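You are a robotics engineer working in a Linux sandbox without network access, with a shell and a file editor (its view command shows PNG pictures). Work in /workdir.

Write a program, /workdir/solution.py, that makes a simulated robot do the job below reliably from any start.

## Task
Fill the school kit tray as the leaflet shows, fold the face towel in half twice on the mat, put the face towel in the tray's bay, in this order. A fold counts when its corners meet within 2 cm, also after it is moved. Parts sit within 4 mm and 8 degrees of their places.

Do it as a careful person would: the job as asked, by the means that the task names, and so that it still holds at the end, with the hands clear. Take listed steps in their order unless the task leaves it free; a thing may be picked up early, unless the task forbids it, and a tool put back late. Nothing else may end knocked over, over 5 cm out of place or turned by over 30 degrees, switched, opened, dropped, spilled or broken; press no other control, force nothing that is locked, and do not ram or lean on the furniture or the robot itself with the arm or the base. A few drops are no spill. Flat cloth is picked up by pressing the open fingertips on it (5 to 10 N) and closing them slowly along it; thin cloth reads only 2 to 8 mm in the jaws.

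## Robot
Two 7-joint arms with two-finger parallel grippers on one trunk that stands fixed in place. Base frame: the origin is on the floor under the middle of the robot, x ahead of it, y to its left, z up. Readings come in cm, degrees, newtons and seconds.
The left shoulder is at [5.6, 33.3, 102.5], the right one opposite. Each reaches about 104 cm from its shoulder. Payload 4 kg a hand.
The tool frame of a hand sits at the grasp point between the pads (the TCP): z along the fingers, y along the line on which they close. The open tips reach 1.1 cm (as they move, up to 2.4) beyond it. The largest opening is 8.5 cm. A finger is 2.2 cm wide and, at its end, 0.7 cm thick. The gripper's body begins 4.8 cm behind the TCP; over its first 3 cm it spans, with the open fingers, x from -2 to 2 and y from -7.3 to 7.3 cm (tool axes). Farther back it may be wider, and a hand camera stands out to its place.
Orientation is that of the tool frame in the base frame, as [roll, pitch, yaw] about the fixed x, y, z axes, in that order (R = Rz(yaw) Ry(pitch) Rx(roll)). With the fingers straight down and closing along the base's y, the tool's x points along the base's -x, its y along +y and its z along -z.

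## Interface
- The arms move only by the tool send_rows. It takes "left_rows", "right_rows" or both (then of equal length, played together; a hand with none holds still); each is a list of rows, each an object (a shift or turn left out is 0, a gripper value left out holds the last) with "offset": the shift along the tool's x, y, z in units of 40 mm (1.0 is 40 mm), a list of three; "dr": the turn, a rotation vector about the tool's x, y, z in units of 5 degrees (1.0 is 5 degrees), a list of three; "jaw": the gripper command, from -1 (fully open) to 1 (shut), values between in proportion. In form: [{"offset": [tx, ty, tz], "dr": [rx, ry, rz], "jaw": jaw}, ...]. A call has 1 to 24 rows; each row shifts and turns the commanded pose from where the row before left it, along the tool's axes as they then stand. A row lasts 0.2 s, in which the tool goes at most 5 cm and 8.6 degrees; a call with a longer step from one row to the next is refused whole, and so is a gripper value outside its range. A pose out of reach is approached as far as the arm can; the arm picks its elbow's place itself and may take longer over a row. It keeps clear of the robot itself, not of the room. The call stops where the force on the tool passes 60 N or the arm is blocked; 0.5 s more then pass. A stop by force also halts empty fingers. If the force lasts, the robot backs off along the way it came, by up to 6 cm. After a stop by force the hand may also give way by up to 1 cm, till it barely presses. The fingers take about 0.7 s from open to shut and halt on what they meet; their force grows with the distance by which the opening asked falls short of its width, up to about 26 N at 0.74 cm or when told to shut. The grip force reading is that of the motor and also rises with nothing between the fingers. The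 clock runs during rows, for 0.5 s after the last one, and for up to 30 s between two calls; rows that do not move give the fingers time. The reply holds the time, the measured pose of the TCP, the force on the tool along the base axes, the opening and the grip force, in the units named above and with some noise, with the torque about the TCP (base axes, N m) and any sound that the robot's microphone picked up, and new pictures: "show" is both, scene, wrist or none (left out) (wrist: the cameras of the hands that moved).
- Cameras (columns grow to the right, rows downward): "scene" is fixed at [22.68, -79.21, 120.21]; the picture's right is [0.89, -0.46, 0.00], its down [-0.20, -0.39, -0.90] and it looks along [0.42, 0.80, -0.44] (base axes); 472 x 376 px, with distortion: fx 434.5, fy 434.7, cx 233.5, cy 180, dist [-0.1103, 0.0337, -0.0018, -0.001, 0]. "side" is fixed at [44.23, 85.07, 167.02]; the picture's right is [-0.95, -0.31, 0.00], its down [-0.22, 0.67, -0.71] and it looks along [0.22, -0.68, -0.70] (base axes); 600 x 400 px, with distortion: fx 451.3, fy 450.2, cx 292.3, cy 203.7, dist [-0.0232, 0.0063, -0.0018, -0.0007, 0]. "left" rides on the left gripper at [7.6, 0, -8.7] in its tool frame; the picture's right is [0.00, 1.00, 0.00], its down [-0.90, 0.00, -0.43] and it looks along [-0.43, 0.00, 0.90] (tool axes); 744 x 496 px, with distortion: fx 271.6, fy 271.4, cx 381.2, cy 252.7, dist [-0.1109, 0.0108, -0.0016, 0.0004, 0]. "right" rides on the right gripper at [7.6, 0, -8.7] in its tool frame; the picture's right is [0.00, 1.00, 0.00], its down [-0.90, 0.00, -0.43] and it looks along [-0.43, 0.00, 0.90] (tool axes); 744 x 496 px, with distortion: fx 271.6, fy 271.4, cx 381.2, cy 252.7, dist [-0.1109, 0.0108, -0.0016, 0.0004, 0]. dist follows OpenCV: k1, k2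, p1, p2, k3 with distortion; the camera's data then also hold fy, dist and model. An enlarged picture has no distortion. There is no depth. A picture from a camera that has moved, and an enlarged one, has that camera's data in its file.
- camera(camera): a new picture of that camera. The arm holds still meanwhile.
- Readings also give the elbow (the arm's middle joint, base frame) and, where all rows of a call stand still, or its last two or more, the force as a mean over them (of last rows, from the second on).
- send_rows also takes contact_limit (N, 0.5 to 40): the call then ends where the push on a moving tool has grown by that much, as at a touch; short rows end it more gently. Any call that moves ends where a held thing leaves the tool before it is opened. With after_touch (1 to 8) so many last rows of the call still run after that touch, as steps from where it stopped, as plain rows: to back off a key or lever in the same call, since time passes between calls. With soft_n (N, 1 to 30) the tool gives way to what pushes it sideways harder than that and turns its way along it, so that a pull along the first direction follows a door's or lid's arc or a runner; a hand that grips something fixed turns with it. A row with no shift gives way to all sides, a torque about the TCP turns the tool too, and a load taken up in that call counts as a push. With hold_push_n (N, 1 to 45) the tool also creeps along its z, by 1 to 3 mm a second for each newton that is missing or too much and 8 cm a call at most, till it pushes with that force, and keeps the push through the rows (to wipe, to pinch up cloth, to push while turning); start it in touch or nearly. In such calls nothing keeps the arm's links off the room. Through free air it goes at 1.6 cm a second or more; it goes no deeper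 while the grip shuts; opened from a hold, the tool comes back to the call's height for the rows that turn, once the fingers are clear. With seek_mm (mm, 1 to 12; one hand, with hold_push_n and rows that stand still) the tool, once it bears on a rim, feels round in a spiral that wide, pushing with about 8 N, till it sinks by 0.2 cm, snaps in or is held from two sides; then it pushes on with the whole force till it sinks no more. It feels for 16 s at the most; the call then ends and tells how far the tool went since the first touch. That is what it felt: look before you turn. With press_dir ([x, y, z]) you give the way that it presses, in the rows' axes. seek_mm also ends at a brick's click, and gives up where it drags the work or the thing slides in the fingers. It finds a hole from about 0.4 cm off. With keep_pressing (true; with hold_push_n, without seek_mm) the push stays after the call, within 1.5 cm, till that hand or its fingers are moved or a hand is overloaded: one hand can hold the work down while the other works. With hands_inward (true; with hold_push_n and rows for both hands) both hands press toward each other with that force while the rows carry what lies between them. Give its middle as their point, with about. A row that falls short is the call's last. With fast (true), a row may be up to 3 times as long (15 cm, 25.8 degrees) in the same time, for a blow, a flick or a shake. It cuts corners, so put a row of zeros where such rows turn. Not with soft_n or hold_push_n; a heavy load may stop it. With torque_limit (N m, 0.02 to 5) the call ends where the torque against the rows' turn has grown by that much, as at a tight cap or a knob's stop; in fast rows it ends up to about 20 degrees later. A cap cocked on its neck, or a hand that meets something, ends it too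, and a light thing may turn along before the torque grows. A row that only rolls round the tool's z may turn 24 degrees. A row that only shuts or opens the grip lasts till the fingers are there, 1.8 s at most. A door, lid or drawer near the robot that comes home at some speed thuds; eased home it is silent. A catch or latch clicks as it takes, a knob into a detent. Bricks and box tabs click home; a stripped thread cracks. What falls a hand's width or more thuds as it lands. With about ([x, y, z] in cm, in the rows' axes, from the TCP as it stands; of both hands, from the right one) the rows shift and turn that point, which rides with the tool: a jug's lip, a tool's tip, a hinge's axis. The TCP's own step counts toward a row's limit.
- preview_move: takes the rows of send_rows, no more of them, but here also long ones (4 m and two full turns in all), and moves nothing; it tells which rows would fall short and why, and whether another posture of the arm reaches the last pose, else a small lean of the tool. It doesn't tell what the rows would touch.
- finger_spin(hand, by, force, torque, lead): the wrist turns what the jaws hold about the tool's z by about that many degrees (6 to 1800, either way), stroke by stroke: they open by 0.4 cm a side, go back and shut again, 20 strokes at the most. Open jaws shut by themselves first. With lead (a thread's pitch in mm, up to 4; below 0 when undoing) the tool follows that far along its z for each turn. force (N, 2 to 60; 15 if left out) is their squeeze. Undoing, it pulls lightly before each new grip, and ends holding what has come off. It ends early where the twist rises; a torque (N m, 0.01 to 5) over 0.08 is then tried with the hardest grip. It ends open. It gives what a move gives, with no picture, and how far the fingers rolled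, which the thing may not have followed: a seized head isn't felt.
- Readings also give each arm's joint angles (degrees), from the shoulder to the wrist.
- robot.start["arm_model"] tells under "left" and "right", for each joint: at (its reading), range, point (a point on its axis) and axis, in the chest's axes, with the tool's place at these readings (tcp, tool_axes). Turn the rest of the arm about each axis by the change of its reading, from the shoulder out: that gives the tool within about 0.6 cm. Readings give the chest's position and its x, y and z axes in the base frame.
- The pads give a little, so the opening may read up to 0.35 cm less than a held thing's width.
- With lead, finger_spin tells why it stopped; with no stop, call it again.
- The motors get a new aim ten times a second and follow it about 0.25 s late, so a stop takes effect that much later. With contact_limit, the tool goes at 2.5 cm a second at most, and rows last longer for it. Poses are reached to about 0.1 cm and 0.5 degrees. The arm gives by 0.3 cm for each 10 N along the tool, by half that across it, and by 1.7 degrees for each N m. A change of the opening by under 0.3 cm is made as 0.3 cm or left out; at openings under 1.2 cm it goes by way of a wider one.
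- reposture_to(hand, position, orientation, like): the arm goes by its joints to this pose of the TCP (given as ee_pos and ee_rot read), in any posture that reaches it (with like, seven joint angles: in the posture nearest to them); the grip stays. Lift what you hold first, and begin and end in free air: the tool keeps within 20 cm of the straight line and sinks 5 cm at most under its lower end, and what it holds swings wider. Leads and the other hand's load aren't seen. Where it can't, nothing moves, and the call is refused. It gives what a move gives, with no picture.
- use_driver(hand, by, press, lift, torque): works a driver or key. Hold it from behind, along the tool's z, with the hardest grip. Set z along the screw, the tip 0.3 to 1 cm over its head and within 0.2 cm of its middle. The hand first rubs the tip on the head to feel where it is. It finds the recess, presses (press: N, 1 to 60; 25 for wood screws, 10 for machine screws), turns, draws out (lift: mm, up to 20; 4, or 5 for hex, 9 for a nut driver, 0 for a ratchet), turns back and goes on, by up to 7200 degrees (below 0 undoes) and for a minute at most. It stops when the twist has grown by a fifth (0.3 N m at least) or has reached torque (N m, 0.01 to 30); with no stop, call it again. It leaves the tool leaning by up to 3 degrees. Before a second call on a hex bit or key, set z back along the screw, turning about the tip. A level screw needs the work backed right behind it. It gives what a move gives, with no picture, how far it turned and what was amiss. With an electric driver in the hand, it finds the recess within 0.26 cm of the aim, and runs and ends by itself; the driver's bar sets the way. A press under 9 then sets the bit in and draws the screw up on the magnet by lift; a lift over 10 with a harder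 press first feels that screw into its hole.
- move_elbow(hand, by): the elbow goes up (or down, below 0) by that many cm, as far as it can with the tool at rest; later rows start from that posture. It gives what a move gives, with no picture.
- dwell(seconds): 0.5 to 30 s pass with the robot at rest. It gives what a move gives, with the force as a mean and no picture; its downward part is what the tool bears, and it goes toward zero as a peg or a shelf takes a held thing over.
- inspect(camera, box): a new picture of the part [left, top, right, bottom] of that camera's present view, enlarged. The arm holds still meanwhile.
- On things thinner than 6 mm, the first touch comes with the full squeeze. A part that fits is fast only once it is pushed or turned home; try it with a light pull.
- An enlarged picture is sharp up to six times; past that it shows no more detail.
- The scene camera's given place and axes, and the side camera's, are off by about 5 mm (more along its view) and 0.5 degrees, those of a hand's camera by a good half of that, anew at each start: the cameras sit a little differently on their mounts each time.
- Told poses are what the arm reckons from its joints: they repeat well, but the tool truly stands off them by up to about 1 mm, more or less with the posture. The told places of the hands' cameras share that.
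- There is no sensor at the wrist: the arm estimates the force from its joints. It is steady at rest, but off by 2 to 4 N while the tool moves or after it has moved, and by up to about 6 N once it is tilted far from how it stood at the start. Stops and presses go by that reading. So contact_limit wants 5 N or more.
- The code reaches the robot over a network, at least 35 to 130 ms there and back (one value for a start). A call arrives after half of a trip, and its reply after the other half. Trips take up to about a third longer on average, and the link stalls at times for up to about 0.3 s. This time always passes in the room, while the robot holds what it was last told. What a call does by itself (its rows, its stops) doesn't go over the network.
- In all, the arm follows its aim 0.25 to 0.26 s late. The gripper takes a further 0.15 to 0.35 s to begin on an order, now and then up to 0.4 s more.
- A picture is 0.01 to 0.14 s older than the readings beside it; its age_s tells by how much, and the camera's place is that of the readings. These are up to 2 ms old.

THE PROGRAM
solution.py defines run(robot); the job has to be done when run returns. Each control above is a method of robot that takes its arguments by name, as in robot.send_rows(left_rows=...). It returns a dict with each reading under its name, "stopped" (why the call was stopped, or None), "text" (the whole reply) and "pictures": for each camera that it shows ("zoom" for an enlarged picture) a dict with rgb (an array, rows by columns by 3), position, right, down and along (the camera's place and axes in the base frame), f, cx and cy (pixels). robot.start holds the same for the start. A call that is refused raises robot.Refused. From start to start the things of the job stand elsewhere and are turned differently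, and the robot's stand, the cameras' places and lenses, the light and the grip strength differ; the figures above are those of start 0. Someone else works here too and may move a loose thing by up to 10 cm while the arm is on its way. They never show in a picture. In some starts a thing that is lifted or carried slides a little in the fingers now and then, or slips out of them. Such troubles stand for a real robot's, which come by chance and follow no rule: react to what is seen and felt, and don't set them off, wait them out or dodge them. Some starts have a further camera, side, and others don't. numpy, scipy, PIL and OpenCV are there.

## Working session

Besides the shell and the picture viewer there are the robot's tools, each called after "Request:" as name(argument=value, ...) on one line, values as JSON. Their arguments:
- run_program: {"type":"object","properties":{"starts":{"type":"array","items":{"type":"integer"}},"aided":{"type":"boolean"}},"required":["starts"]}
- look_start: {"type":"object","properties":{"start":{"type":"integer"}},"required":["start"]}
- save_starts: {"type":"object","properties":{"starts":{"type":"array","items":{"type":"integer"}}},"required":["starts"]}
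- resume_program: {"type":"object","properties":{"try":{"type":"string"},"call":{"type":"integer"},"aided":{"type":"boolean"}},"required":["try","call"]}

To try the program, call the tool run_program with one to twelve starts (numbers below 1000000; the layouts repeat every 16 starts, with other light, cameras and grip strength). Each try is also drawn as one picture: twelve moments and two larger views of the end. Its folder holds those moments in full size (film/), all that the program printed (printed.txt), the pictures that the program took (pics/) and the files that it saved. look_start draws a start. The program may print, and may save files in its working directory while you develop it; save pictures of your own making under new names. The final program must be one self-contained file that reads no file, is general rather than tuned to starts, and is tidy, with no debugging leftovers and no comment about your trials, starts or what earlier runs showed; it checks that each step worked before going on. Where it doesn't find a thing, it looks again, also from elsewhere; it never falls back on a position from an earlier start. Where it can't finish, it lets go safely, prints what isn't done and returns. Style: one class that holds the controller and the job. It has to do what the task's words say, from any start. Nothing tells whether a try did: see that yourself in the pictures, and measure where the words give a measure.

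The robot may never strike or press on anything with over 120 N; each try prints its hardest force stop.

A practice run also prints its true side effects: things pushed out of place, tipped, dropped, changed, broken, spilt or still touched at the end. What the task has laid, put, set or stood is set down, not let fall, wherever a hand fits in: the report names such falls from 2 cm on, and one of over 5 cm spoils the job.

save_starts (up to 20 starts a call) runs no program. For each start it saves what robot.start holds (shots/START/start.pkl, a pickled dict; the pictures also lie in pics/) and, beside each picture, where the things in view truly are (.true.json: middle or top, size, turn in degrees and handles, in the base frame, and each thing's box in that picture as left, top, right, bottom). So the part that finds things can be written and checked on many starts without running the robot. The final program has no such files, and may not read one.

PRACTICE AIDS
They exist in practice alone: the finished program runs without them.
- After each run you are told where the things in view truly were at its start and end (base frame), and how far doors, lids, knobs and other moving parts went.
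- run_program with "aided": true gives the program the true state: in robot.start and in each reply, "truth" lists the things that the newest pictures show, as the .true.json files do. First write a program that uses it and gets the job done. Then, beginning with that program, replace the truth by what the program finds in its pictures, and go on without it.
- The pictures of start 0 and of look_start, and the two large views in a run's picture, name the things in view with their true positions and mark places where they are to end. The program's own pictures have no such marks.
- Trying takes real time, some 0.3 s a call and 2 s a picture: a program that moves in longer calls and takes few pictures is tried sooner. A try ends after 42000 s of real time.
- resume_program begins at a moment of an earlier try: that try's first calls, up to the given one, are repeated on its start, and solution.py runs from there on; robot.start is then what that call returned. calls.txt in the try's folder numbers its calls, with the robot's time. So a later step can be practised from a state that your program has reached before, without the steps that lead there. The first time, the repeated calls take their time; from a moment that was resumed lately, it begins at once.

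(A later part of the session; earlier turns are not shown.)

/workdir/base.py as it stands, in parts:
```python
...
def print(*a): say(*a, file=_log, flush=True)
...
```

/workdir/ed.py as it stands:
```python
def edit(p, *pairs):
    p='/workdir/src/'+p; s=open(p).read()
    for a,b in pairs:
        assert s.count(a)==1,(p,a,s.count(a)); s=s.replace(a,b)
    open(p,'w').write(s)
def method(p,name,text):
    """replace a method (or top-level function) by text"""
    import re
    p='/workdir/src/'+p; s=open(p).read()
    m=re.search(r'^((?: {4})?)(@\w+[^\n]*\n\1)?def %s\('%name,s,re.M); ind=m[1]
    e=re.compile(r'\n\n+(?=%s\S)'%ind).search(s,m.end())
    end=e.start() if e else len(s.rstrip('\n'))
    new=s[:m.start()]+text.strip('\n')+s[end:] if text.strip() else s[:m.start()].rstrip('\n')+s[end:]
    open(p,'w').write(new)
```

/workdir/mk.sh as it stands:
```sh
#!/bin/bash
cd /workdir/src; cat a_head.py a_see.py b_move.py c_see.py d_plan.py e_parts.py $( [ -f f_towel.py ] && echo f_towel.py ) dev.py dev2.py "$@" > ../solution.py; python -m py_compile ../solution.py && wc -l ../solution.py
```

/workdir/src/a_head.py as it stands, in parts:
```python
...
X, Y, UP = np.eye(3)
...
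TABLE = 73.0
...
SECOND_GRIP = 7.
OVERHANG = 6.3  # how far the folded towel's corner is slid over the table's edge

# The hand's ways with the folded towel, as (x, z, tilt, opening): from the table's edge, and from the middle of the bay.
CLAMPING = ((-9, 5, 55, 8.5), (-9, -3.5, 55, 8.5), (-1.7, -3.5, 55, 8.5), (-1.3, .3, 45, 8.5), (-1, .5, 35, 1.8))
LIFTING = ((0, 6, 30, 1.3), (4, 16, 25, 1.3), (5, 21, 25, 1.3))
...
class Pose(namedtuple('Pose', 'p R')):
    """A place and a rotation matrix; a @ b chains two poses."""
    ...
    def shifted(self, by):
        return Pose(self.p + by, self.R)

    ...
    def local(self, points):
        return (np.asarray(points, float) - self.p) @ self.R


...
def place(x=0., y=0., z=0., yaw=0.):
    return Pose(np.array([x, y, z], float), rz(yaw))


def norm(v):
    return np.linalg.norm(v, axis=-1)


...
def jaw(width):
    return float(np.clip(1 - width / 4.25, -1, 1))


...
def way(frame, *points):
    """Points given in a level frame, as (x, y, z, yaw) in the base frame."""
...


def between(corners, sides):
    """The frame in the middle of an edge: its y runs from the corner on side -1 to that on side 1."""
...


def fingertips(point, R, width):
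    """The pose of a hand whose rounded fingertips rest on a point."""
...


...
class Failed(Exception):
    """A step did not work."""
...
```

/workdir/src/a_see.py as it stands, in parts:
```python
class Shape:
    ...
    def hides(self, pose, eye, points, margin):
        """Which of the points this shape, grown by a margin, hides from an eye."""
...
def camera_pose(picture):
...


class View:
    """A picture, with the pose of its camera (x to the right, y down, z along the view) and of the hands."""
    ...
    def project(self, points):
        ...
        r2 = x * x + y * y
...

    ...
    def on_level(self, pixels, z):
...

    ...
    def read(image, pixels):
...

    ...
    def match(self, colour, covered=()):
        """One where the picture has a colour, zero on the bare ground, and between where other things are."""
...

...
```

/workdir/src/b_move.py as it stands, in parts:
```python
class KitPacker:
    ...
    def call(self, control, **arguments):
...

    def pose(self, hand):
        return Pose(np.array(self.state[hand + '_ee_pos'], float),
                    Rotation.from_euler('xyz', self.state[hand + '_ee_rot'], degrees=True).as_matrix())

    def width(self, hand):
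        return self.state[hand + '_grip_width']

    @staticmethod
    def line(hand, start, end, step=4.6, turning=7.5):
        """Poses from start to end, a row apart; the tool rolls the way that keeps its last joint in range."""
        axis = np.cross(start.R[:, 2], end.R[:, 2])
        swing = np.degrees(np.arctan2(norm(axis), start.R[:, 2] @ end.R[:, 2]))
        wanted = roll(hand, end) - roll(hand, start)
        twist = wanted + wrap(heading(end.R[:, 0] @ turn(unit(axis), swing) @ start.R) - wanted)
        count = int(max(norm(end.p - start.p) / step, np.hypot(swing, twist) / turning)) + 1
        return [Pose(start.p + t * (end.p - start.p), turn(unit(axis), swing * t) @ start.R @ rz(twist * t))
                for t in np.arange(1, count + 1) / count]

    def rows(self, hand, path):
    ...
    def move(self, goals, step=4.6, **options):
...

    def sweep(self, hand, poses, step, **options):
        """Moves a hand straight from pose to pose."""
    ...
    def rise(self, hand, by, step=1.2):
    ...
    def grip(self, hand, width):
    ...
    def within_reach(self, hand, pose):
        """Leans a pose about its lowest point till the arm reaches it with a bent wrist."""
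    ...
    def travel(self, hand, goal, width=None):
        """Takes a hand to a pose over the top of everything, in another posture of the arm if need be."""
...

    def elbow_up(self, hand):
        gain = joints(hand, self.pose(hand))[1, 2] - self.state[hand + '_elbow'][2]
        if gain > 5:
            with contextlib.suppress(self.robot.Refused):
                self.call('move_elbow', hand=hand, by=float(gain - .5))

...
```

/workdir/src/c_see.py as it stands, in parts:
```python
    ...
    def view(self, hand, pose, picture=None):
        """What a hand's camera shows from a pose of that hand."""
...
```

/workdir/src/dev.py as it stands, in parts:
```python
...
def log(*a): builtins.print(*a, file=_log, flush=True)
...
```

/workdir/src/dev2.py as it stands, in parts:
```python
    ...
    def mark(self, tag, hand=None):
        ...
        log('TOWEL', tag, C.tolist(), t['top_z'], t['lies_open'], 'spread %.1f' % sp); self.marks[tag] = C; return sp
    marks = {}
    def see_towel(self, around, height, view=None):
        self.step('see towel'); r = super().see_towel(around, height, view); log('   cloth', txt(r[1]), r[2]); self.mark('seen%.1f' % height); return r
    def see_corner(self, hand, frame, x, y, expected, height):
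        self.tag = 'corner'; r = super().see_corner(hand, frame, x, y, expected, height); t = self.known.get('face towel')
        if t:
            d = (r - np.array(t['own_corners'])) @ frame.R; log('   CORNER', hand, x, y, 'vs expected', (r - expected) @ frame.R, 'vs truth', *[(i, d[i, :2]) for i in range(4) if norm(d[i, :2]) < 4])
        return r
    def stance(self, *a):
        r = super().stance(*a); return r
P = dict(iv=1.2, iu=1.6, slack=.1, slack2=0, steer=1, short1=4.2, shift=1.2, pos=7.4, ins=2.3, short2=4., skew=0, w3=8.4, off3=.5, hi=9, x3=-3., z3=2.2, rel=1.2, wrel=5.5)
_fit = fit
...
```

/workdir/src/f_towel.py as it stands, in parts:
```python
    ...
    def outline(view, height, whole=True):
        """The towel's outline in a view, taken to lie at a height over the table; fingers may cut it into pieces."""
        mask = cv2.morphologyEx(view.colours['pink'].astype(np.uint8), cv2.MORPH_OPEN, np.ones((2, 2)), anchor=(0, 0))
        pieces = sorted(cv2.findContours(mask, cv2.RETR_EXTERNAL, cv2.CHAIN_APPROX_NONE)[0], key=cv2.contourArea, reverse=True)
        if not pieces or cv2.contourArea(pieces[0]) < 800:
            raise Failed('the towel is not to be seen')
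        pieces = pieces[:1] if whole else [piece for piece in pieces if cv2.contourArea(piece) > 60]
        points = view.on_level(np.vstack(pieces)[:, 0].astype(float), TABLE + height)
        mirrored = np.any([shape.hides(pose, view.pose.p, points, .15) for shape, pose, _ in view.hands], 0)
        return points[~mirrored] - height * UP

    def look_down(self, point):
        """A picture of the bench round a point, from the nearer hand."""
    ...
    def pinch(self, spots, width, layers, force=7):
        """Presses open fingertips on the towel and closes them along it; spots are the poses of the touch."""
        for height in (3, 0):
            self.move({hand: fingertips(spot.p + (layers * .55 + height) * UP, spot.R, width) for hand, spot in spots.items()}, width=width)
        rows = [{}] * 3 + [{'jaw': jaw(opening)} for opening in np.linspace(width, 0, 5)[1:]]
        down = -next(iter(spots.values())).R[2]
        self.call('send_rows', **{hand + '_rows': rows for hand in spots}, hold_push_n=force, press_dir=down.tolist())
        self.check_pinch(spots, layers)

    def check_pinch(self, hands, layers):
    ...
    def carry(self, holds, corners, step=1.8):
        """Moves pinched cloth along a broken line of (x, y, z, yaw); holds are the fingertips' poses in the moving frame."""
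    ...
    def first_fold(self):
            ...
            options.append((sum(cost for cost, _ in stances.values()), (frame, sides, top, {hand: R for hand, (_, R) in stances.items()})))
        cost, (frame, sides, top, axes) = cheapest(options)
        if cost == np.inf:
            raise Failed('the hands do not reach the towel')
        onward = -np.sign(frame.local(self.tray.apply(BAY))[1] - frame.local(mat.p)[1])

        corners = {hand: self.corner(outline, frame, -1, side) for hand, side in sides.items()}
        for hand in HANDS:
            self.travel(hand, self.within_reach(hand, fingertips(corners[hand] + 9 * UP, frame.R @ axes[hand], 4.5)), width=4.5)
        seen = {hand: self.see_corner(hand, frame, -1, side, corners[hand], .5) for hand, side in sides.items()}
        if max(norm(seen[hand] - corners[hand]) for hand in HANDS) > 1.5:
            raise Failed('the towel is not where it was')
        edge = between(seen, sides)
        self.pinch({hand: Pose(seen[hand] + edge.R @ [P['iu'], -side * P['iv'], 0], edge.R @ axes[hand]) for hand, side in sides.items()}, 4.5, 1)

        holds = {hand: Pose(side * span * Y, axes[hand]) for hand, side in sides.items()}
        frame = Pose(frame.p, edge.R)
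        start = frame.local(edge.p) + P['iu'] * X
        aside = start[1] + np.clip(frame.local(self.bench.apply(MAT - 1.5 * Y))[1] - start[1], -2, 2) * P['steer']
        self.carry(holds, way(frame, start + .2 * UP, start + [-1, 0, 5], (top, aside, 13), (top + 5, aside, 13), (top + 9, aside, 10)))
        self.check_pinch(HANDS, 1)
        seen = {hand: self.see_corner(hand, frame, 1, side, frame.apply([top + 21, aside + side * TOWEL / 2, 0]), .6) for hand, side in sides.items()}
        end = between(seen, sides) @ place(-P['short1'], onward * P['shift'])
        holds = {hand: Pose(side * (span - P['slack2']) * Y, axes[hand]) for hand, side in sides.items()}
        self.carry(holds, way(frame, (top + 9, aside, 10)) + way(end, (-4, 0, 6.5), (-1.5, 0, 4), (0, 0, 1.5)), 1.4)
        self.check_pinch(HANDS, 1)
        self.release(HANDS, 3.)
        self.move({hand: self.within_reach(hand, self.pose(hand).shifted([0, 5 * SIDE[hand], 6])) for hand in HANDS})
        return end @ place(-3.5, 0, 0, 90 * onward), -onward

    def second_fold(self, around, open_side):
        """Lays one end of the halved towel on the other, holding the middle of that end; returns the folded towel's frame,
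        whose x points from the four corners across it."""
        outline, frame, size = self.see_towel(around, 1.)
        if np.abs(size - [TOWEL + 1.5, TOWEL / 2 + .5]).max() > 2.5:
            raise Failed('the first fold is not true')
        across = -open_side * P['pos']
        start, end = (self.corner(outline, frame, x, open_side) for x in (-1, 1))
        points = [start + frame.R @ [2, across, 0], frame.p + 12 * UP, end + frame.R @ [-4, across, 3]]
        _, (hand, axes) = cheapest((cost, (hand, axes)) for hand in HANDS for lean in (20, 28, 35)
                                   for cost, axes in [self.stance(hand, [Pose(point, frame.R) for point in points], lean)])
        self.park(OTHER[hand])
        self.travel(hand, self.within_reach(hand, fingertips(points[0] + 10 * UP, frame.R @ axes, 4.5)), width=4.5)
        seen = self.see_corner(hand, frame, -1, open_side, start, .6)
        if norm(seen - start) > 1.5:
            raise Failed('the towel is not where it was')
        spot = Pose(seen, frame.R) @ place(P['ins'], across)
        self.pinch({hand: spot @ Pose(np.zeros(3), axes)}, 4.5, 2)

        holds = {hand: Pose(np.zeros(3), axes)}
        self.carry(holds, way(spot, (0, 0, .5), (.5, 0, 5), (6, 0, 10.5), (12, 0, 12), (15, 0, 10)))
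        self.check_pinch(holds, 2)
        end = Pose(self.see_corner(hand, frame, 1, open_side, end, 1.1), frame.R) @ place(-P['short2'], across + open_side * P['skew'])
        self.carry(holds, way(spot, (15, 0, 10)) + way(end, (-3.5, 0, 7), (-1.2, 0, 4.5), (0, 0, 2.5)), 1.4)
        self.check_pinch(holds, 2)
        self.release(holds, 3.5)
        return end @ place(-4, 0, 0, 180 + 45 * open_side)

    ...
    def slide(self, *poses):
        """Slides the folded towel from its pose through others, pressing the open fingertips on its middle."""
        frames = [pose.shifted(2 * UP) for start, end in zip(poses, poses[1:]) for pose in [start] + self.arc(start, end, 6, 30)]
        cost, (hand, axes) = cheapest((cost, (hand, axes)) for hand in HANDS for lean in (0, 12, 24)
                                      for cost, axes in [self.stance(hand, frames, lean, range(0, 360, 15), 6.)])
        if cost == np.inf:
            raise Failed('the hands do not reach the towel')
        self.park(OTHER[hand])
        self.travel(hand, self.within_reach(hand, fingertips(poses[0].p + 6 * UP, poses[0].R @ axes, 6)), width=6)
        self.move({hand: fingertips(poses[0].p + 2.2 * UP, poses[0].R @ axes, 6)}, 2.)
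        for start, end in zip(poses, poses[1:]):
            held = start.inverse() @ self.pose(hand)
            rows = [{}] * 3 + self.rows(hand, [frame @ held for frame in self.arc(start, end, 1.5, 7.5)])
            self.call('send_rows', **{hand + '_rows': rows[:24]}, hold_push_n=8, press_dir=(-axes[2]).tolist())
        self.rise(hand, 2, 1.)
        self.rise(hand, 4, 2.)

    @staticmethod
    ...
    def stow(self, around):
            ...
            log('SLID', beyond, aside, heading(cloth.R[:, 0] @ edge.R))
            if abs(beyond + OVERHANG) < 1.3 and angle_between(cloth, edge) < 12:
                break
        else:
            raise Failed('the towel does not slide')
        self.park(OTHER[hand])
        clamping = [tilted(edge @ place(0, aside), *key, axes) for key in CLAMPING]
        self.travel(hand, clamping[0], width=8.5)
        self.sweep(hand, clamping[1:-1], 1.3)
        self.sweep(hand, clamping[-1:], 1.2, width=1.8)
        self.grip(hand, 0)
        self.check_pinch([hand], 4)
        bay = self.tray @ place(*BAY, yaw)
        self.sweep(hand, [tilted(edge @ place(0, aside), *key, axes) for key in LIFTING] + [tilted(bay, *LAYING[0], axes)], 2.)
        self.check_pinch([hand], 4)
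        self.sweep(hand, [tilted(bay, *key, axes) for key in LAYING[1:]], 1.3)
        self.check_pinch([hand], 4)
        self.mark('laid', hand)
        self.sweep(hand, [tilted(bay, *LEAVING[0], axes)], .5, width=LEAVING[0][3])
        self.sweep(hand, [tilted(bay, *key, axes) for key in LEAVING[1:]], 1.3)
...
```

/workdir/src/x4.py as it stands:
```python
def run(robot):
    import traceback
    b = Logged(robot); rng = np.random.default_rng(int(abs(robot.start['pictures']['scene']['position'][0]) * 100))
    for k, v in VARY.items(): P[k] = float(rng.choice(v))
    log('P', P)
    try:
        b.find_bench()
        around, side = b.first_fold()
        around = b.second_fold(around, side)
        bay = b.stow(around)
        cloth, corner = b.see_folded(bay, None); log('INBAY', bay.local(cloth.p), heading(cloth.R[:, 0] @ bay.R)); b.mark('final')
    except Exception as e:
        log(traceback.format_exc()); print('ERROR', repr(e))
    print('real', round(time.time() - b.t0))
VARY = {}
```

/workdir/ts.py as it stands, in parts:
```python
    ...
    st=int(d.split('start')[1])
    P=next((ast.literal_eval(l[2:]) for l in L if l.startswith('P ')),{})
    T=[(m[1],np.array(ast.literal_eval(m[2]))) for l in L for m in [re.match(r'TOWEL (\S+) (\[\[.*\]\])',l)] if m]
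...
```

```bash
cd /workdir; sed -i 's/ast.literal_eval(l\[2:\])/eval(l[2:])/' ts.py; python ts.py 019 024 034 pos shift ins short2 short1 iv slack| cut -c1-230
```

```text
019  19 L3  pos=7.4  shift=1.2  ins=2.3  short2=4    short1=4.2  iv=1.2  slack=0.1  f1 0[ 0.4  0.0] 1-2[ 1.4  0.5] | mv-1.1 0[ 0.4  0.1] 1[ 0.5  0.8] 2[-0.7  0.2] 1.4 | 
019  20 L4  pos=7.4  shift=1.2  ins=2.3  short2=4    short1=4.2  iv=1.2  slack=0.1  f1 0[ 1.5 -0.6] 1-2[ 1.7  0.7] | mv-1.0 0[ 1.5 -0.6] 1[ 1.2 -0.1] 2[ 0.2 -0.9] 1.6 | 
019  23 L7  pos=7.4  shift=1.2  ins=2.3  short2=4    short1=4.2  iv=1.2  slack=0.1  ERROR Failed('the towel is not where it was')
019  25 L9  pos=7.4  shift=1.2  ins=2.3  short2=4    short1=4.2  iv=1.2  slack=0.1  ERROR Failed('the towel is not where it was')
024  18 L2  pos=7.4  shift=1.2  ins=2.3  short2=4    short1=4.2  iv=1.2  slack=0.1  ERROR Failed('the towel is not where it was')
024  19 L3  pos=7.4  shift=1.2  ins=2.3  short2=4    short1=4.2  iv=1.2  slack=0.1  f1 0[ 0.8 -0.2] 1-2[ 1.2  0.6] | mv-0.8 0[ 0.8 -0.2] 1[ 0.4  1.1] 2[-0.7  0.1] 1.5 | 4.0
024  20 L4  pos=7.4  shift=1.2  ins=2.3  short2=4    short1=4.2  iv=1.2  slack=0.1  f1 0[ 0.6 -0.0] 1-2[ 1.4  0.2] | mv-2.6 0[ 0.7 -0.0] 1[ 1.1  0.3] 2[-0.1 -0.5] 1.5 | 1.8
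024  21 L5  pos=7.4  shift=1.2  ins=2.3  short2=4    short1=4.2  iv=1.2  slack=0.1  f1 0[ 1.1 -0.4] 1-2[-1.2  0.3] | mv-1.5 0[ 1.1 -0.4] 1[ 0.3 -1.3] 2[ 1.7 -1.2] 2.0 | 2.6
024  23 L7  pos=7.4  shift=1.2  ins=2.3  short2=4    short1=4.2  iv=1.2  slack=0.1 
024  25 L9  pos=7.4  shift=1.2  ins=2.3  short2=4    short1=4.2  iv=1.2  slack=0.1  ERROR Failed('the towel is not where it was')
024  26 L10 pos=7.4  shift=1.2  ins=2.3  short2=4    short1=4.2  iv=1.2  slack=0.1  f1 0[ 1.1 -0.8] 1-2[ 1.1  0.2] | mv-1.4 0[ 1.1 -0.8] 1[ 1.6 -1.2] 2[ 0.2 -1.5] 2.0 | 2.2
024  29 L13 pos=7.4  shift=1.2  ins=2.3  short2=4    short1=4.2  iv=1.2  slack=0.1  f1 0[ 0.8 -0.2] 1-2[ 1.1 -0.9] | mv-1.5 0[ 0.8 -0.3] 1[ 1.4 -0.0] 2[-0.0 -0.2] 1.4 | 3.4
034  21 L5  pos=7.4  shift=1.2  ins=2.3  short2=4    short1=4.2  iv=1.2  slack=0.1  f1 0[ 0.5  0.1] 1-2[ 1.2  0.7] | mv-1.1 0[ 0.5  0.1] 1[ 0.4  1.4] 2[-0.6  0.1] 1.6 | 1.6 12.2 ERROR Failed('the towel does not lie folded twice')
034  34 L2  pos=7.4  shift=1.2  ins=2.3  short2=4    short1=4.2  iv=1.2  slack=0.1 
034  35 L3  pos=7.4  shift=1.2  ins=2.3  short2=4    short1=4.2  iv=1.2  slack=0.1  f1 0[ 0.8 -0.5] 1-2[ 0.9 -0.2] | mv-0.8 0[ 0.7 -0.5] 1[ 1.1 -0.4] 2[-0.0 -1.3] 1.4 | 2.3 10.3 ERROR Failed('the towel does not lie folded twice')
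034  36 L4  pos=7.4  shift=1.2  ins=2.3  short2=4    short1=4.2  iv=1.2  slack=0.1  f1 0[ 0.9  0.7] 1-2[ 0.9  1.4] | mv-2.2 0[ 0.8  0.8] 1[ 3.1  0.6] 2[ 1.7 -0.2] 3.1 | 2.9 3.6 3.6
034  39 L7  pos=7.4  shift=1.2  ins=2.3  short2=4    short1=4.2  iv=1.2  slack=0.1  f1 0[ 0.8 -0.8] 1-2[ 1.2 -0.5] | mv-1.9 0[ 0.8 -0.8] 1[ 1.9 -0.8] 2[ 1.2 -0.5] 2.1 | 1.9 9.9 9.9
034  41 L9  pos=7.4  shift=1.2  ins=2.3  short2=4    short1=4.2  iv=1.2  slack=0.1  f1 0[ 0.9 -0.6] 1-2[ 1.5 -0.4] | mv-2.1 0[ 0.9 -0.5] 1[ 1.8 -0.7] 2[ 1.4 -0.5] 1.9 |  ERROR Slipped('something slipped out of the fingers')
034  42 L10 pos=7.4  shift=1.2  ins=2.3  short2=4    short1=4.2  iv=1.2  slack=0.1  f1 0[ 0.2  0.2] 1-2[ 1.2  0.4] | mv-0.9 0[ 0.2  0.1] 1[-0.1  1.5] 2[-1.2  0.5] 1.5 | 1.6 3.9 3.9
034  45 L13 pos=7.4  shift=1.2  ins=2.3  short2=4    short1=4.2  iv=1.2  slack=0.1  ERROR Failed('the towel is not where it was')
034  46 L14 pos=7.4  shift=1.2  ins=2.3  short2=4    short1=4.2  iv=1.2  slack=0.1  f1 0[-1.3 -0.3] 1-2[-1.5  0.1] | mv-1.2 0[-1.2 -0.4] 1[-0.7  0.5] 2[ 0.5  0.3] 1.9 | 2.7 2.4 2.4
034  47 L15 pos=7.4  shift=1.2  ins=2.3  short2=4    short1=4.2  iv=1.2  slack=0.1  ERROR Slipped('the towel is not in the fingers')
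```

```bash
cd /workdir; cat > ts.py <<'E'
import sys,re,glob,numpy as np,ast
np.set_printoptions(suppress=True,precision=1,formatter={'float':lambda x:'%4.1f'%x})
def u(v): return v/np.linalg.norm(v)
def spread(c): return np.linalg.norm(c[:,None,:2]-c[None,:,:2],axis=2).max()
def load(d):
    L=open(d+'/log.txt').read().split('\n')
    P=next((eval(l[2:]) for l in L if l.startswith('P ')),{})
    T=[(m[1],np.array(ast.literal_eval(m[2]))) for l in L for m in [re.match(r'TOWEL (\S+) (\[\[.*\]\])',l)] if m]
    C0=next((C for t,C in T if t=='seen0.5'),None); C1=next((C for t,C in T if t=='seen1.0'),None)
    later=[(t,C) for t,C in T if t in('seen1.8','final','folded')]
    if C0 is None or C1 is None or not later: return L,P,T,None
    edges=[(i,(i+1)%4) for i in range(4) if np.linalg.norm(C1[i]-C1[(i+1)%4])>20]
    mv=max(edges,key=lambda e:C1[list(e),2].sum()); rest=[k for k in range(4) if k not in mv]
    C2=later[0][1]; m2=np.linalg.norm(C2-C1,axis=1)
    t0,t1=sorted(mv,key=lambda k:m2[k]); b3,b2=sorted(rest,key=lambda k:m2[k])
    ex=u((C1[b3]-C1[b2])[:2]); ey=np.array([-ex[1],ex[0]]); ey*=np.sign(ey@(C0[b3]-C0[t0])[:2]); R=np.c_[ex,ey]
    return L,P,T,(C0,C1,later,[t0,t1,b2,b3],R)
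def dirs(args): return [d for a in args if a[0].isdigit() for d in sorted(glob.glob('runs/%s_*'%a),key=lambda s:int(s.split('start')[1]))]
if __name__=='__main__':
  keys=[a for a in sys.argv[1:] if not a[0].isdigit()]
  for d in dirs(sys.argv[1:]):
    try: L,P,T,r=load(d)
    except FileNotFoundError: continue
    st=int(d.split('start')[1])
    out='%s %3d L%-2d %s'%(d[5:8],st,st%16,' '.join('%s=%-4g'%(k,P.get(k,np.nan)) for k in keys))
    if r:
        C0,C1,later,(t0,t1,b2,b3),R=r; C2=later[0][1]
        c=C1[:,:2]@R; out+=' f1 0%s 1-2%s'%(c[t0]-c[b3],c[t1]-c[b2])
        c=C2[:,:2]@R; out+=' | mv%4.1f 0%s 1%s 2%s %.1f'%((c[b3]-C1[b3,:2]@R)[0],c[t0]-c[b3],c[t1]-c[b3],c[b2]-c[b3],spread(C2))
        out+=' | '+' '.join('%.1f'%spread(C) for t,C in later[1:])
        W=[(m[1],float(m[2])) for l in L for m in [re.match(r'\d+ t\d+ send 7 (\w) .* w (\S+) ',l)] if m and float(m[2])<2.4]
        out+=' w '+' '.join('%s%.2f'%w for w in W[:3])+(' c1 is R' if C1[t1,1]<C1[t0,1] else ' c1 is L')
    print(out, *[l[:60] for l in open(d+'/printed.txt').read().split('\n') if l.startswith('ERROR') and not r])
E
python ts.py 019 024 034 | grep f1; sed -n '/seen0.5/,/seen1.8/p' runs/034_start36/log.txt | grep -v "err " | cut -c1-170
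```

```text
019  19 L3   f1 0[ 0.4  0.0] 1-2[ 1.4  0.5] | mv-1.1 0[ 0.4  0.1] 1[ 0.5  0.8] 2[-0.7  0.2] 1.4 |  w L0.43 R0.43 R0.96 c1 is R
019  20 L4   f1 0[ 1.5 -0.6] 1-2[ 1.7  0.7] | mv-1.0 0[ 1.5 -0.6] 1[ 1.2 -0.1] 2[ 0.2 -0.9] 1.6 |  w L0.44 R0.27 R0.92 c1 is R
024  19 L3   f1 0[ 0.8 -0.2] 1-2[ 1.2  0.6] | mv-0.8 0[ 0.8 -0.2] 1[ 0.4  1.1] 2[-0.7  0.1] 1.5 | 4.0 w L0.43 R0.43 R0.75 c1 is R
024  20 L4   f1 0[ 0.6 -0.0] 1-2[ 1.4  0.2] | mv-2.6 0[ 0.7 -0.0] 1[ 1.1  0.3] 2[-0.1 -0.5] 1.5 | 1.8 w L0.40 R0.40 R0.67 c1 is R
024  21 L5   f1 0[ 1.1 -0.4] 1-2[ 1.2 -0.3] | mv-1.5 0[ 1.1 -0.4] 1[ 1.7 -1.2] 2[ 0.4 -1.3] 2.0 | 2.6 w L0.47 R0.31 L0.68 c1 is R
024  26 L10  f1 0[ 1.1 -0.8] 1-2[ 1.1  0.2] | mv-1.4 0[ 1.1 -0.8] 1[ 1.6 -1.2] 2[ 0.2 -1.5] 2.0 | 2.2 w L0.51 R0.45 R0.99 c1 is R
024  29 L13  f1 0[ 0.8 -0.2] 1-2[ 1.1 -0.9] | mv-1.5 0[ 0.8 -0.3] 1[ 1.4 -0.0] 2[-0.0 -0.2] 1.4 | 3.4 w L0.43 R0.49 L0.93 c1 is R
034  21 L5   f1 0[ 0.5  0.1] 1-2[ 1.2  0.7] | mv-1.1 0[ 0.5  0.1] 1[ 0.4  1.4] 2[-0.6  0.1] 1.6 | 1.6 12.2 w L0.52 R0.60 L0.81 c1 is R
034  35 L3   f1 0[ 0.8 -0.5] 1-2[ 0.9 -0.2] | mv-0.8 0[ 0.7 -0.5] 1[ 1.1 -0.4] 2[-0.0 -1.3] 1.4 | 2.3 10.3 w L0.44 R0.61 R0.88 c1 is R
034  36 L4   f1 0[ 0.9  0.7] 1-2[ 0.9  1.4] | mv-2.2 0[ 0.8  0.8] 1[ 3.1  0.6] 2[ 1.7 -0.2] 3.1 | 2.9 3.6 3.6 w L0.49 R0.75 R0.87 c1 is R
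034  39 L7   f1 0[ 0.8 -0.8] 1-2[ 1.2 -0.5] | mv-1.9 0[ 0.8 -0.8] 1[ 1.9 -0.8] 2[ 1.2 -0.5] 2.1 | 1.9 9.9 9.9 w L0.35 R0.45 L0.72 c1 is R
034  41 L9   f1 0[ 0.9 -0.6] 1-2[ 1.5 -0.4] | mv-2.1 0[ 0.9 -0.5] 1[ 1.8 -0.7] 2[ 1.4 -0.5] 1.9 |  w L0.40 R0.40 L0.80 c1 is R
034  42 L10  f1 0[ 0.2  0.2] 1-2[ 1.2  0.4] | mv-0.9 0[ 0.2  0.1] 1[-0.1  1.5] 2[-1.2  0.5] 1.5 | 1.6 3.9 3.9 w L0.44 R0.48 R0.79 c1 is R
034  46 L14  f1 0[ 1.3 -0.3] 1-2[ 1.5  0.1] | mv-1.1 0[ 1.2 -0.4] 1[ 1.7 -0.7] 2[ 0.5 -1.0] 1.9 | 2.7 2.4 2.4 w L0.44 R0.44 L0.68 c1 is R
TOWEL seen0.5 [[53.2, 17.0, 73.3], [57.5, -13.0, 73.4], [87.6, -9.2, 73.3], [83.3, 20.6, 73.6]] 73.6 1.0 spread 43.2
20 t41 send 18 L [53.68 16.69 84.14] F [-0.3, -0.7, 0.7] w 4.52 0.1 q [4, 38, -14, 95, -1, 44, 69] 
21 t46 send 20 R [ 57.94 -12.67  84.03] F [-1.5, -0.4, 0.8] w 4.52 0.1 q [-5, 51, -40, 81, 25, 56, 60] 
23 picture left corner
   CORNER left -1 1.0 vs expected [-0.22 -0.09  0.  ] vs truth (0, array([ 0.2 , -0.28]))
25 picture right corner
   CORNER right -1 -1.0 vs expected [-0.52  0.17  0.  ] vs truth (1, array([-0.03,  0.25]))
26 t50 send 2 L [55.31 15.65 78.74] F [-0.7, -1.0, 0.5] w 4.52 0.2 q [6, 45, -13, 94, 0, 38, 68] 
26 t50 send 2 R [ 58.81 -11.18  78.66] F [-1.9, 0.4, -0.1] w 4.52 0.1 q [-3, 57, -38, 80, 27, 52, 60] 
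27 t50 send 1 L [55.19 15.67 75.78] F [-0.5, -1.5, 0.3] w 4.52 0.1 q [6, 48, -13, 95, 0, 34, 68] 
27 t50 send 1 R [ 58.83 -11.25  75.68] F [-0.9, 0.5, 1.7] w 4.52 0.5 q [-2, 59, -37, 81, 29, 48, 60] 
28 t59 send 7 L [55.39 15.57 75.67] F [1.1, -1.9, 6.9] w 0.49 28.4 q [6, 48, -13, 95, 1, 33, 68] 
28 t59 send 7 R [ 59.01 -11.13  75.93] F [-2.0, -0.3, 7.4] w 0.75 14.8 q [-2, 59, -37, 80, 29, 48, 60] 
29 t62 send 14 L [58.95 16.02 84.94] F [-0.7, -5.4, 0.6] w 0.43 27.9 q [4, 43, -15, 83, 0, 51, 68] 
29 t62 send 14 R [ 62.55 -11.12  84.91] F [-2.1, 3.8, -0.2] w 0.49 27.5 q [-2, 56, -39, 67, 24, 64, 65] 
31 picture left corner
   CORNER left 1 1.0 vs expected [-0.66 -1.78  0.  ] vs truth (3, array([ 0.02, -0.25]))
33 picture right corner
   CORNER right 1 -1.0 vs expected [-1.84 -1.29  0.  ] vs truth (2, array([-0.31,  0.2 ]))
34 t67 send 8 L [66.1  16.82 76.88] F [-0.2, -6.4, 2.8] w 0.43 28.3 q [3, 58, -14, 69, 3, 51, 72] 
34 t67 send 8 R [ 68.66 -10.52  76.9 ] F [-0.9, 6.5, 2.9] w 0.49 27.4 q [2, 68, -36, 53, 26, 64, 67] 
35 t69 send 1 L [66.06 16.7  76.87] F [-0.4, -2.0, 1.0] w 3.04 0.0 q [3, 58, -14, 69, 3, 51, 72] 
35 t69 send 1 R [ 68.6  -10.39  76.95] F [-0.4, 1.6, 2.5] w 2.96 0.1 q [2, 68, -36, 53, 26, 64, 68] 
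36 t71 send 4 L [66.21 17.23 81.86] F [-0.7, -2.1, 0.0] w 3.04 0.0 q [3, 54, -14, 67, 3, 57, 72] 
36 t71 send 4 R [ 68.78 -11.    81.88] F [-1.5, -0.3, 0.8] w 2.96 0.0 q [2, 64, -36, 52, 25, 69, 67] 
37 t72 send 2 L [66.2  22.29 87.91] F [-0.7, -1.7, -0.9] w 3.04 0.1 q [-2, 49, -15, 65, 2, 65, 76] 
37 t72 send 2 R [ 68.93 -16.05  87.87] F [-0.8, 0.6, 0.1] w 2.96 0.0 q [-3, 59, -38, 51, 23, 75, 71] 
== see towel real 367
38 t76 send 19 R [ 43.01 -52.    99.91] F [0.4, 0.5, 0.0] w 2.96 0.0 q [-47, 13, -19, 103, -1, 56, 29] 
39 t80 send 18 L [48.1   2.82 98.02] F [0.5, 0.5, 1.0] w 8.53 0.1 q [81, 24, 47, 104, 0, 38, -40] 
41 picture left see towel
   cloth [65.57  1.7  73.  ] yaw 96.3 tilt 0.0 [31.57 15.5 ]
TOWEL seen1.0 [[71.1, 18.2, 74.2], [74.4, -11.6, 73.3], [73.1, -12.6, 73.3], [70.5, 17.2, 73.4]] 74.9 0.53 spread 30.9
42 t85 send 16 L [ 42.86  51.94 100.09] F [0.4, -2.2, 0.6] w 8.53 0.0 q [15, 16, 59, 105, -23, 61, 52] 
43 t89 send 18 R [ 66.58 -10.15  85.25] F [0.7, 0.0, 1.4] w 4.47 0.0 q [16, 45, -12, 82, 24, 37, -35] 
45 picture right corner
   CORNER right -1 -1.0 vs expected [ 0.08 -0.24  0.  ] vs truth (1, array([0.33, 0.  ])) (2, array([ 1.18, -1.4 ]))
46 t92 send 2 R [66.79 -9.85 79.27] F [1.6, 0.3, 0.6] w 4.47 0.1 q [19, 50, -9, 83, 26, 30, -38] 
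47 t92 send 1 R [66.82 -9.85 76.43] F [0.2, -0.3, 0.6] w 4.47 0.1 q [19, 53, -8, 84, 26, 27, -38] 
48 t95 send 7 R [66.89 -9.74 76.24] F [0.8, 1.4, 8.5] w 0.87 16.6 q [20, 53, -7, 84, 26, 26, -39] 
49 t99 send 13 R [64.98  5.01 85.04] F [0.2, -1.0, 0.1] w 0.81 15.6 q [33, 52, -8, 65, 22, 48, -44] 
51 picture right corner
   CORNER right 1 -1.0 vs expected [-1.13  0.36  0.  ] vs truth (0, array([0.26, 0.1 ])) (3, array([ 1.08, -0.7 ]))
52 t102 send 8 R [64.16 12.16 78.02] F [1.0, 0.3, 1.7] w 0.84 15.6 q [40, 62, -6, 56, 23, 47, -49] 
53 t103 send 1 R [64.12 12.17 77.93] F [0.9, 1.0, 0.9] w 3.51 0.0 q [40, 62, -6, 56, 23, 47, -50] 
54 t105 send 4 R [64.2  12.18 82.97] F [2.3, -0.5, 0.1] w 3.51 0.2 q [39, 59, -8, 54, 23, 52, -48] 
55 t110 send 23 R [ 43.03 -51.97 100.03] F [0.9, 0.0, 0.9] w 3.51 0.0 q [-40, 12, -10, 103, -3, 57, 31] 
56 t114 send 15 L [48.76  8.31 97.88] F [0.0, -1.0, 0.6] w 8.53 0.1 q [76, 19, 46, 109, 2, 34, -36] 
58 picture left corner
== see towel real 580
   cloth [64.83  8.96 73.  ] yaw -82.4 tilt 0.0 [16.31 15.92]
TOWEL seen1.8 [[71.2, 15.9, 73.8], [70.8, 18.1, 74.1], [70.2, 16.7, 74.8], [70.5, 15.0, 73.3]] 76.1 0.29 spread 3.1
```

```bash
cd /workdir; cat > t.py <<'E'
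from ed import *
edit('f_towel.py',
("""        pieces = pieces[:1] if whole else [piece for piece in pieces if cv2.contourArea(piece) > 60]
        points = view.on_level(np.vstack(pieces)[:, 0].astype(float), TABLE + height)
        mirrored = np.any([shape.hides(pose, view.pose.p, points, .15) for shape, pose, _ in view.hands], 0)
        return points[~mirrored] - height * UP
""","""        pieces = pieces[:1] if whole else [piece for piece in pieces if cv2.contourArea(piece) > 60]
        points = view.on_level(np.vstack(pieces)[:, 0].astype(float), TABLE + height)
        for shape, pose, _ in [] if whole else view.hands:  # the pads mirror the towel's colour
            points = points[~shape.hides(pose, view.pose.p, points, .15)]
        return points - height * UP
"""),
("""    @staticmethod
    def corner(outline, frame, x, y):
        return outline[(outline @ frame.R @ [x, y, 0]).argmax()]
""","""    @staticmethod
    def corner(outline, frame, x, y):
        return outline[(outline @ frame.R @ [x, y, 0]).argmax()]
"""),
("""            self.move({hand: fingertips(spot.p + (layers * .55 + height) * UP, spot.R, width) for hand, spot in spots.items()}, width=width)
        rows = [{}] * 3 + [{'jaw': jaw(opening)} for opening in np.linspace(width, 0, 5)[1:]]
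""","""            if not self.move({hand: fingertips(spot.p + (layers * .55 + height) * UP, spot.R, width) for hand, spot in spots.items()}, width=width):
                raise Failed('a hand is held up on its way to the towel')
        rows = [{}] * 3 + [{'jaw': jaw(opening)} for opening in np.linspace(width, 0, 5)[1:]]
"""),
("""4.5)), width=4.5)
        seen = {hand: self.see_corner(hand, frame, -1, side""","""4.5)), width=4.5)
            self.elbow_up(hand, 2)
        seen = {hand: self.see_corner(hand, frame, -1, side"""),
("""        end = between(seen, sides) @ place(-P['short1'], onward * P['shift'])
""","""        end = between(seen, sides)
        gathered = top + 20.3 - frame.local(end.p)[0]  # the more cloth the jaws have gathered, the farther it unrolls
        log('GATHER1', gathered)
        end = end @ place(-P['short1'] - P['g1'] * gathered, onward * P['shift'], 0, -onward * P['rot'])
"""),
("""        self.travel(hand, self.within_reach(hand, fingertips(points[0] + 10 * UP, frame.R @ axes, 4.5)), width=4.5)
        seen = self.see_corner(hand, frame, -1, open_side, start, .6)
        if norm(seen - start) > 1.5:
            raise Failed('the towel is not where it was')
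        spot = Pose(seen, frame.R) @ place(P['ins'], across)
""","""        self.travel(hand, self.within_reach(hand, fingertips(points[0] + frame.R @ [15, 0, 10], frame.R @ axes, 0)), width=4.5)
        before = self.see_corner(hand, frame, 1, open_side, end, 1.1)
        self.move({hand: self.within_reach(hand, fingertips(points[0] + 10 * UP, frame.R @ axes, 4.5))})
        seen = self.see_corner(hand, frame, -1, open_side, start, .6)
        if max(norm(seen - start), norm(before - end)) > 2:
            raise Failed('the towel is not where it was')
        spot = Pose(seen, frame.R) @ place(P['ins'], across)
"""),
("""        self.carry(holds, way(spot, (0, 0, .5), (.5, 0, 5), (6, 0, 10.5), (12, 0, 12), (15, 0, 10)))
        self.check_pinch(holds, 2)
        end = Pose(self.see_corner(hand, frame, 1, open_side, end, 1.1), frame.R) @ place(-P['short2'], across + open_side * P['skew'])
""","""        self.carry(holds, way(spot, (0, 0, .5), (P['lx'], 0, 5), (5.5 + P['lx'], 0, 10.5), (12, 0, 12), (15, 0, 10)))
        self.check_pinch(holds, 2)
        end = Pose(self.see_corner(hand, frame, 1, open_side, end, 1.1), frame.R)
        gathered = end.local(before)[0]
        log('GATHER2', gathered)
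        end = end @ place(-P['short2'] - P['g2'] * (gathered - 1.3), across + open_side * P['skew'])
"""),
("""        self.rise(hand, 2, 1.)
        self.rise(hand, 4, 2.)
""","""        with contextlib.suppress(Slipped):  # cloth that bulges between the fingers counts as held
            self.move({hand: self.pose(hand).shifted(2 * UP)}, 1., width=6.5)
        self.rise(hand, 4, 2.)
"""),
("""        self.sweep(hand, clamping[1:-1], 1.3)
        self.sweep(hand, clamping[-1:], 1.2, width=1.8)
        self.grip(hand, 0)
""","""        self.sweep(hand, clamping[1:3], 1.3)
        self.peek('under', edge.p)
        self.sweep(hand, clamping[3:-1], 1.3)
        self.peek('up', edge.p)
        self.sweep(hand, clamping[-1:], 1.2, width=1.8)
        self.grip(hand, 0)
        self.peek('clamped', edge.p)
        log('CLAMP', self.width(hand))
"""),
)
edit('b_move.py',("def elbow_up(self, hand):","def elbow_up(self, hand, least=5):"),("if gain > 5:","if gain > least:"))
edit('a_head.py',("OVERHANG = 6.3 ","OVERHANG = 5.5 "),
("CLAMPING = ((-9, 5, 55, 8.5), (-9, -3.5, 55, 8.5), (-1.7, -3.5, 55, 8.5), (-1.3, .3, 45, 8.5), (-1, .5, 35, 1.8))",
 "CLAMPING = ((-10, 5, 55, 8.5), (-9, -4.7, 60, 8.5), (-3.8, -4.7, 60, 8.5), (-1.5, -3.4, 60, 8.5), (-1.2, .3, 45, 8.5), (-.6, .6, 35, 1.8))"))
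edit('dev2.py',("    marks = {}\n","""    marks = {}
    def peek(self, tag, point):
        pic = self.robot.start['pictures']['scene']; c = View(pic, camera_pose(pic), []).project(point); self.tag = tag
        c = np.clip(c, [62, 50], [409, 325])
        self.call('inspect', camera='scene', box=[int(x) for x in np.r_[c - [62, 50], c + [62, 50]]]); self.mark(tag)
    def pinch(self, spots, width, layers, force=7):
        super().pinch(spots, width, layers, force); log('PINCH', [self.width(h) for h in spots]); self.peek('pinched%d' % layers, list(spots.values())[-1].p)
    def release(self, hands, width):
        self.peek('down%d' % len(hands), self.pose(list(hands)[-1]).p); super().release(hands, width)
"""),("P = dict(iv=1.2,","P = dict(g1=1.1, g2=.9, rot=1.3, lx=.5, iv=1.2,"))
edit('x4.py',("    log('P', P)","    import os; log('P', P); log(os.getcwd())"),("VARY = {}","VARY = dict(slack2=(0, .6), pos=(4., 7.4), lx=(.5, 2))"))
E
python t.py; ./mk.sh x4.py; python - <<'E'
import numpy as np
# sign of the turn: x = fold direction, onward = direction of the 2nd fold along y; c1 is at y=-onward*15
for onward in (1,-1):
    a=np.radians(-onward*1.3); print(onward,'c1 dx', -np.sin(a)*(-onward*15))
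E
```

```text
1718 ../solution.py
1 c1 dx -0.34031000359172037
-1 c1 dx -0.34031000359172037
```

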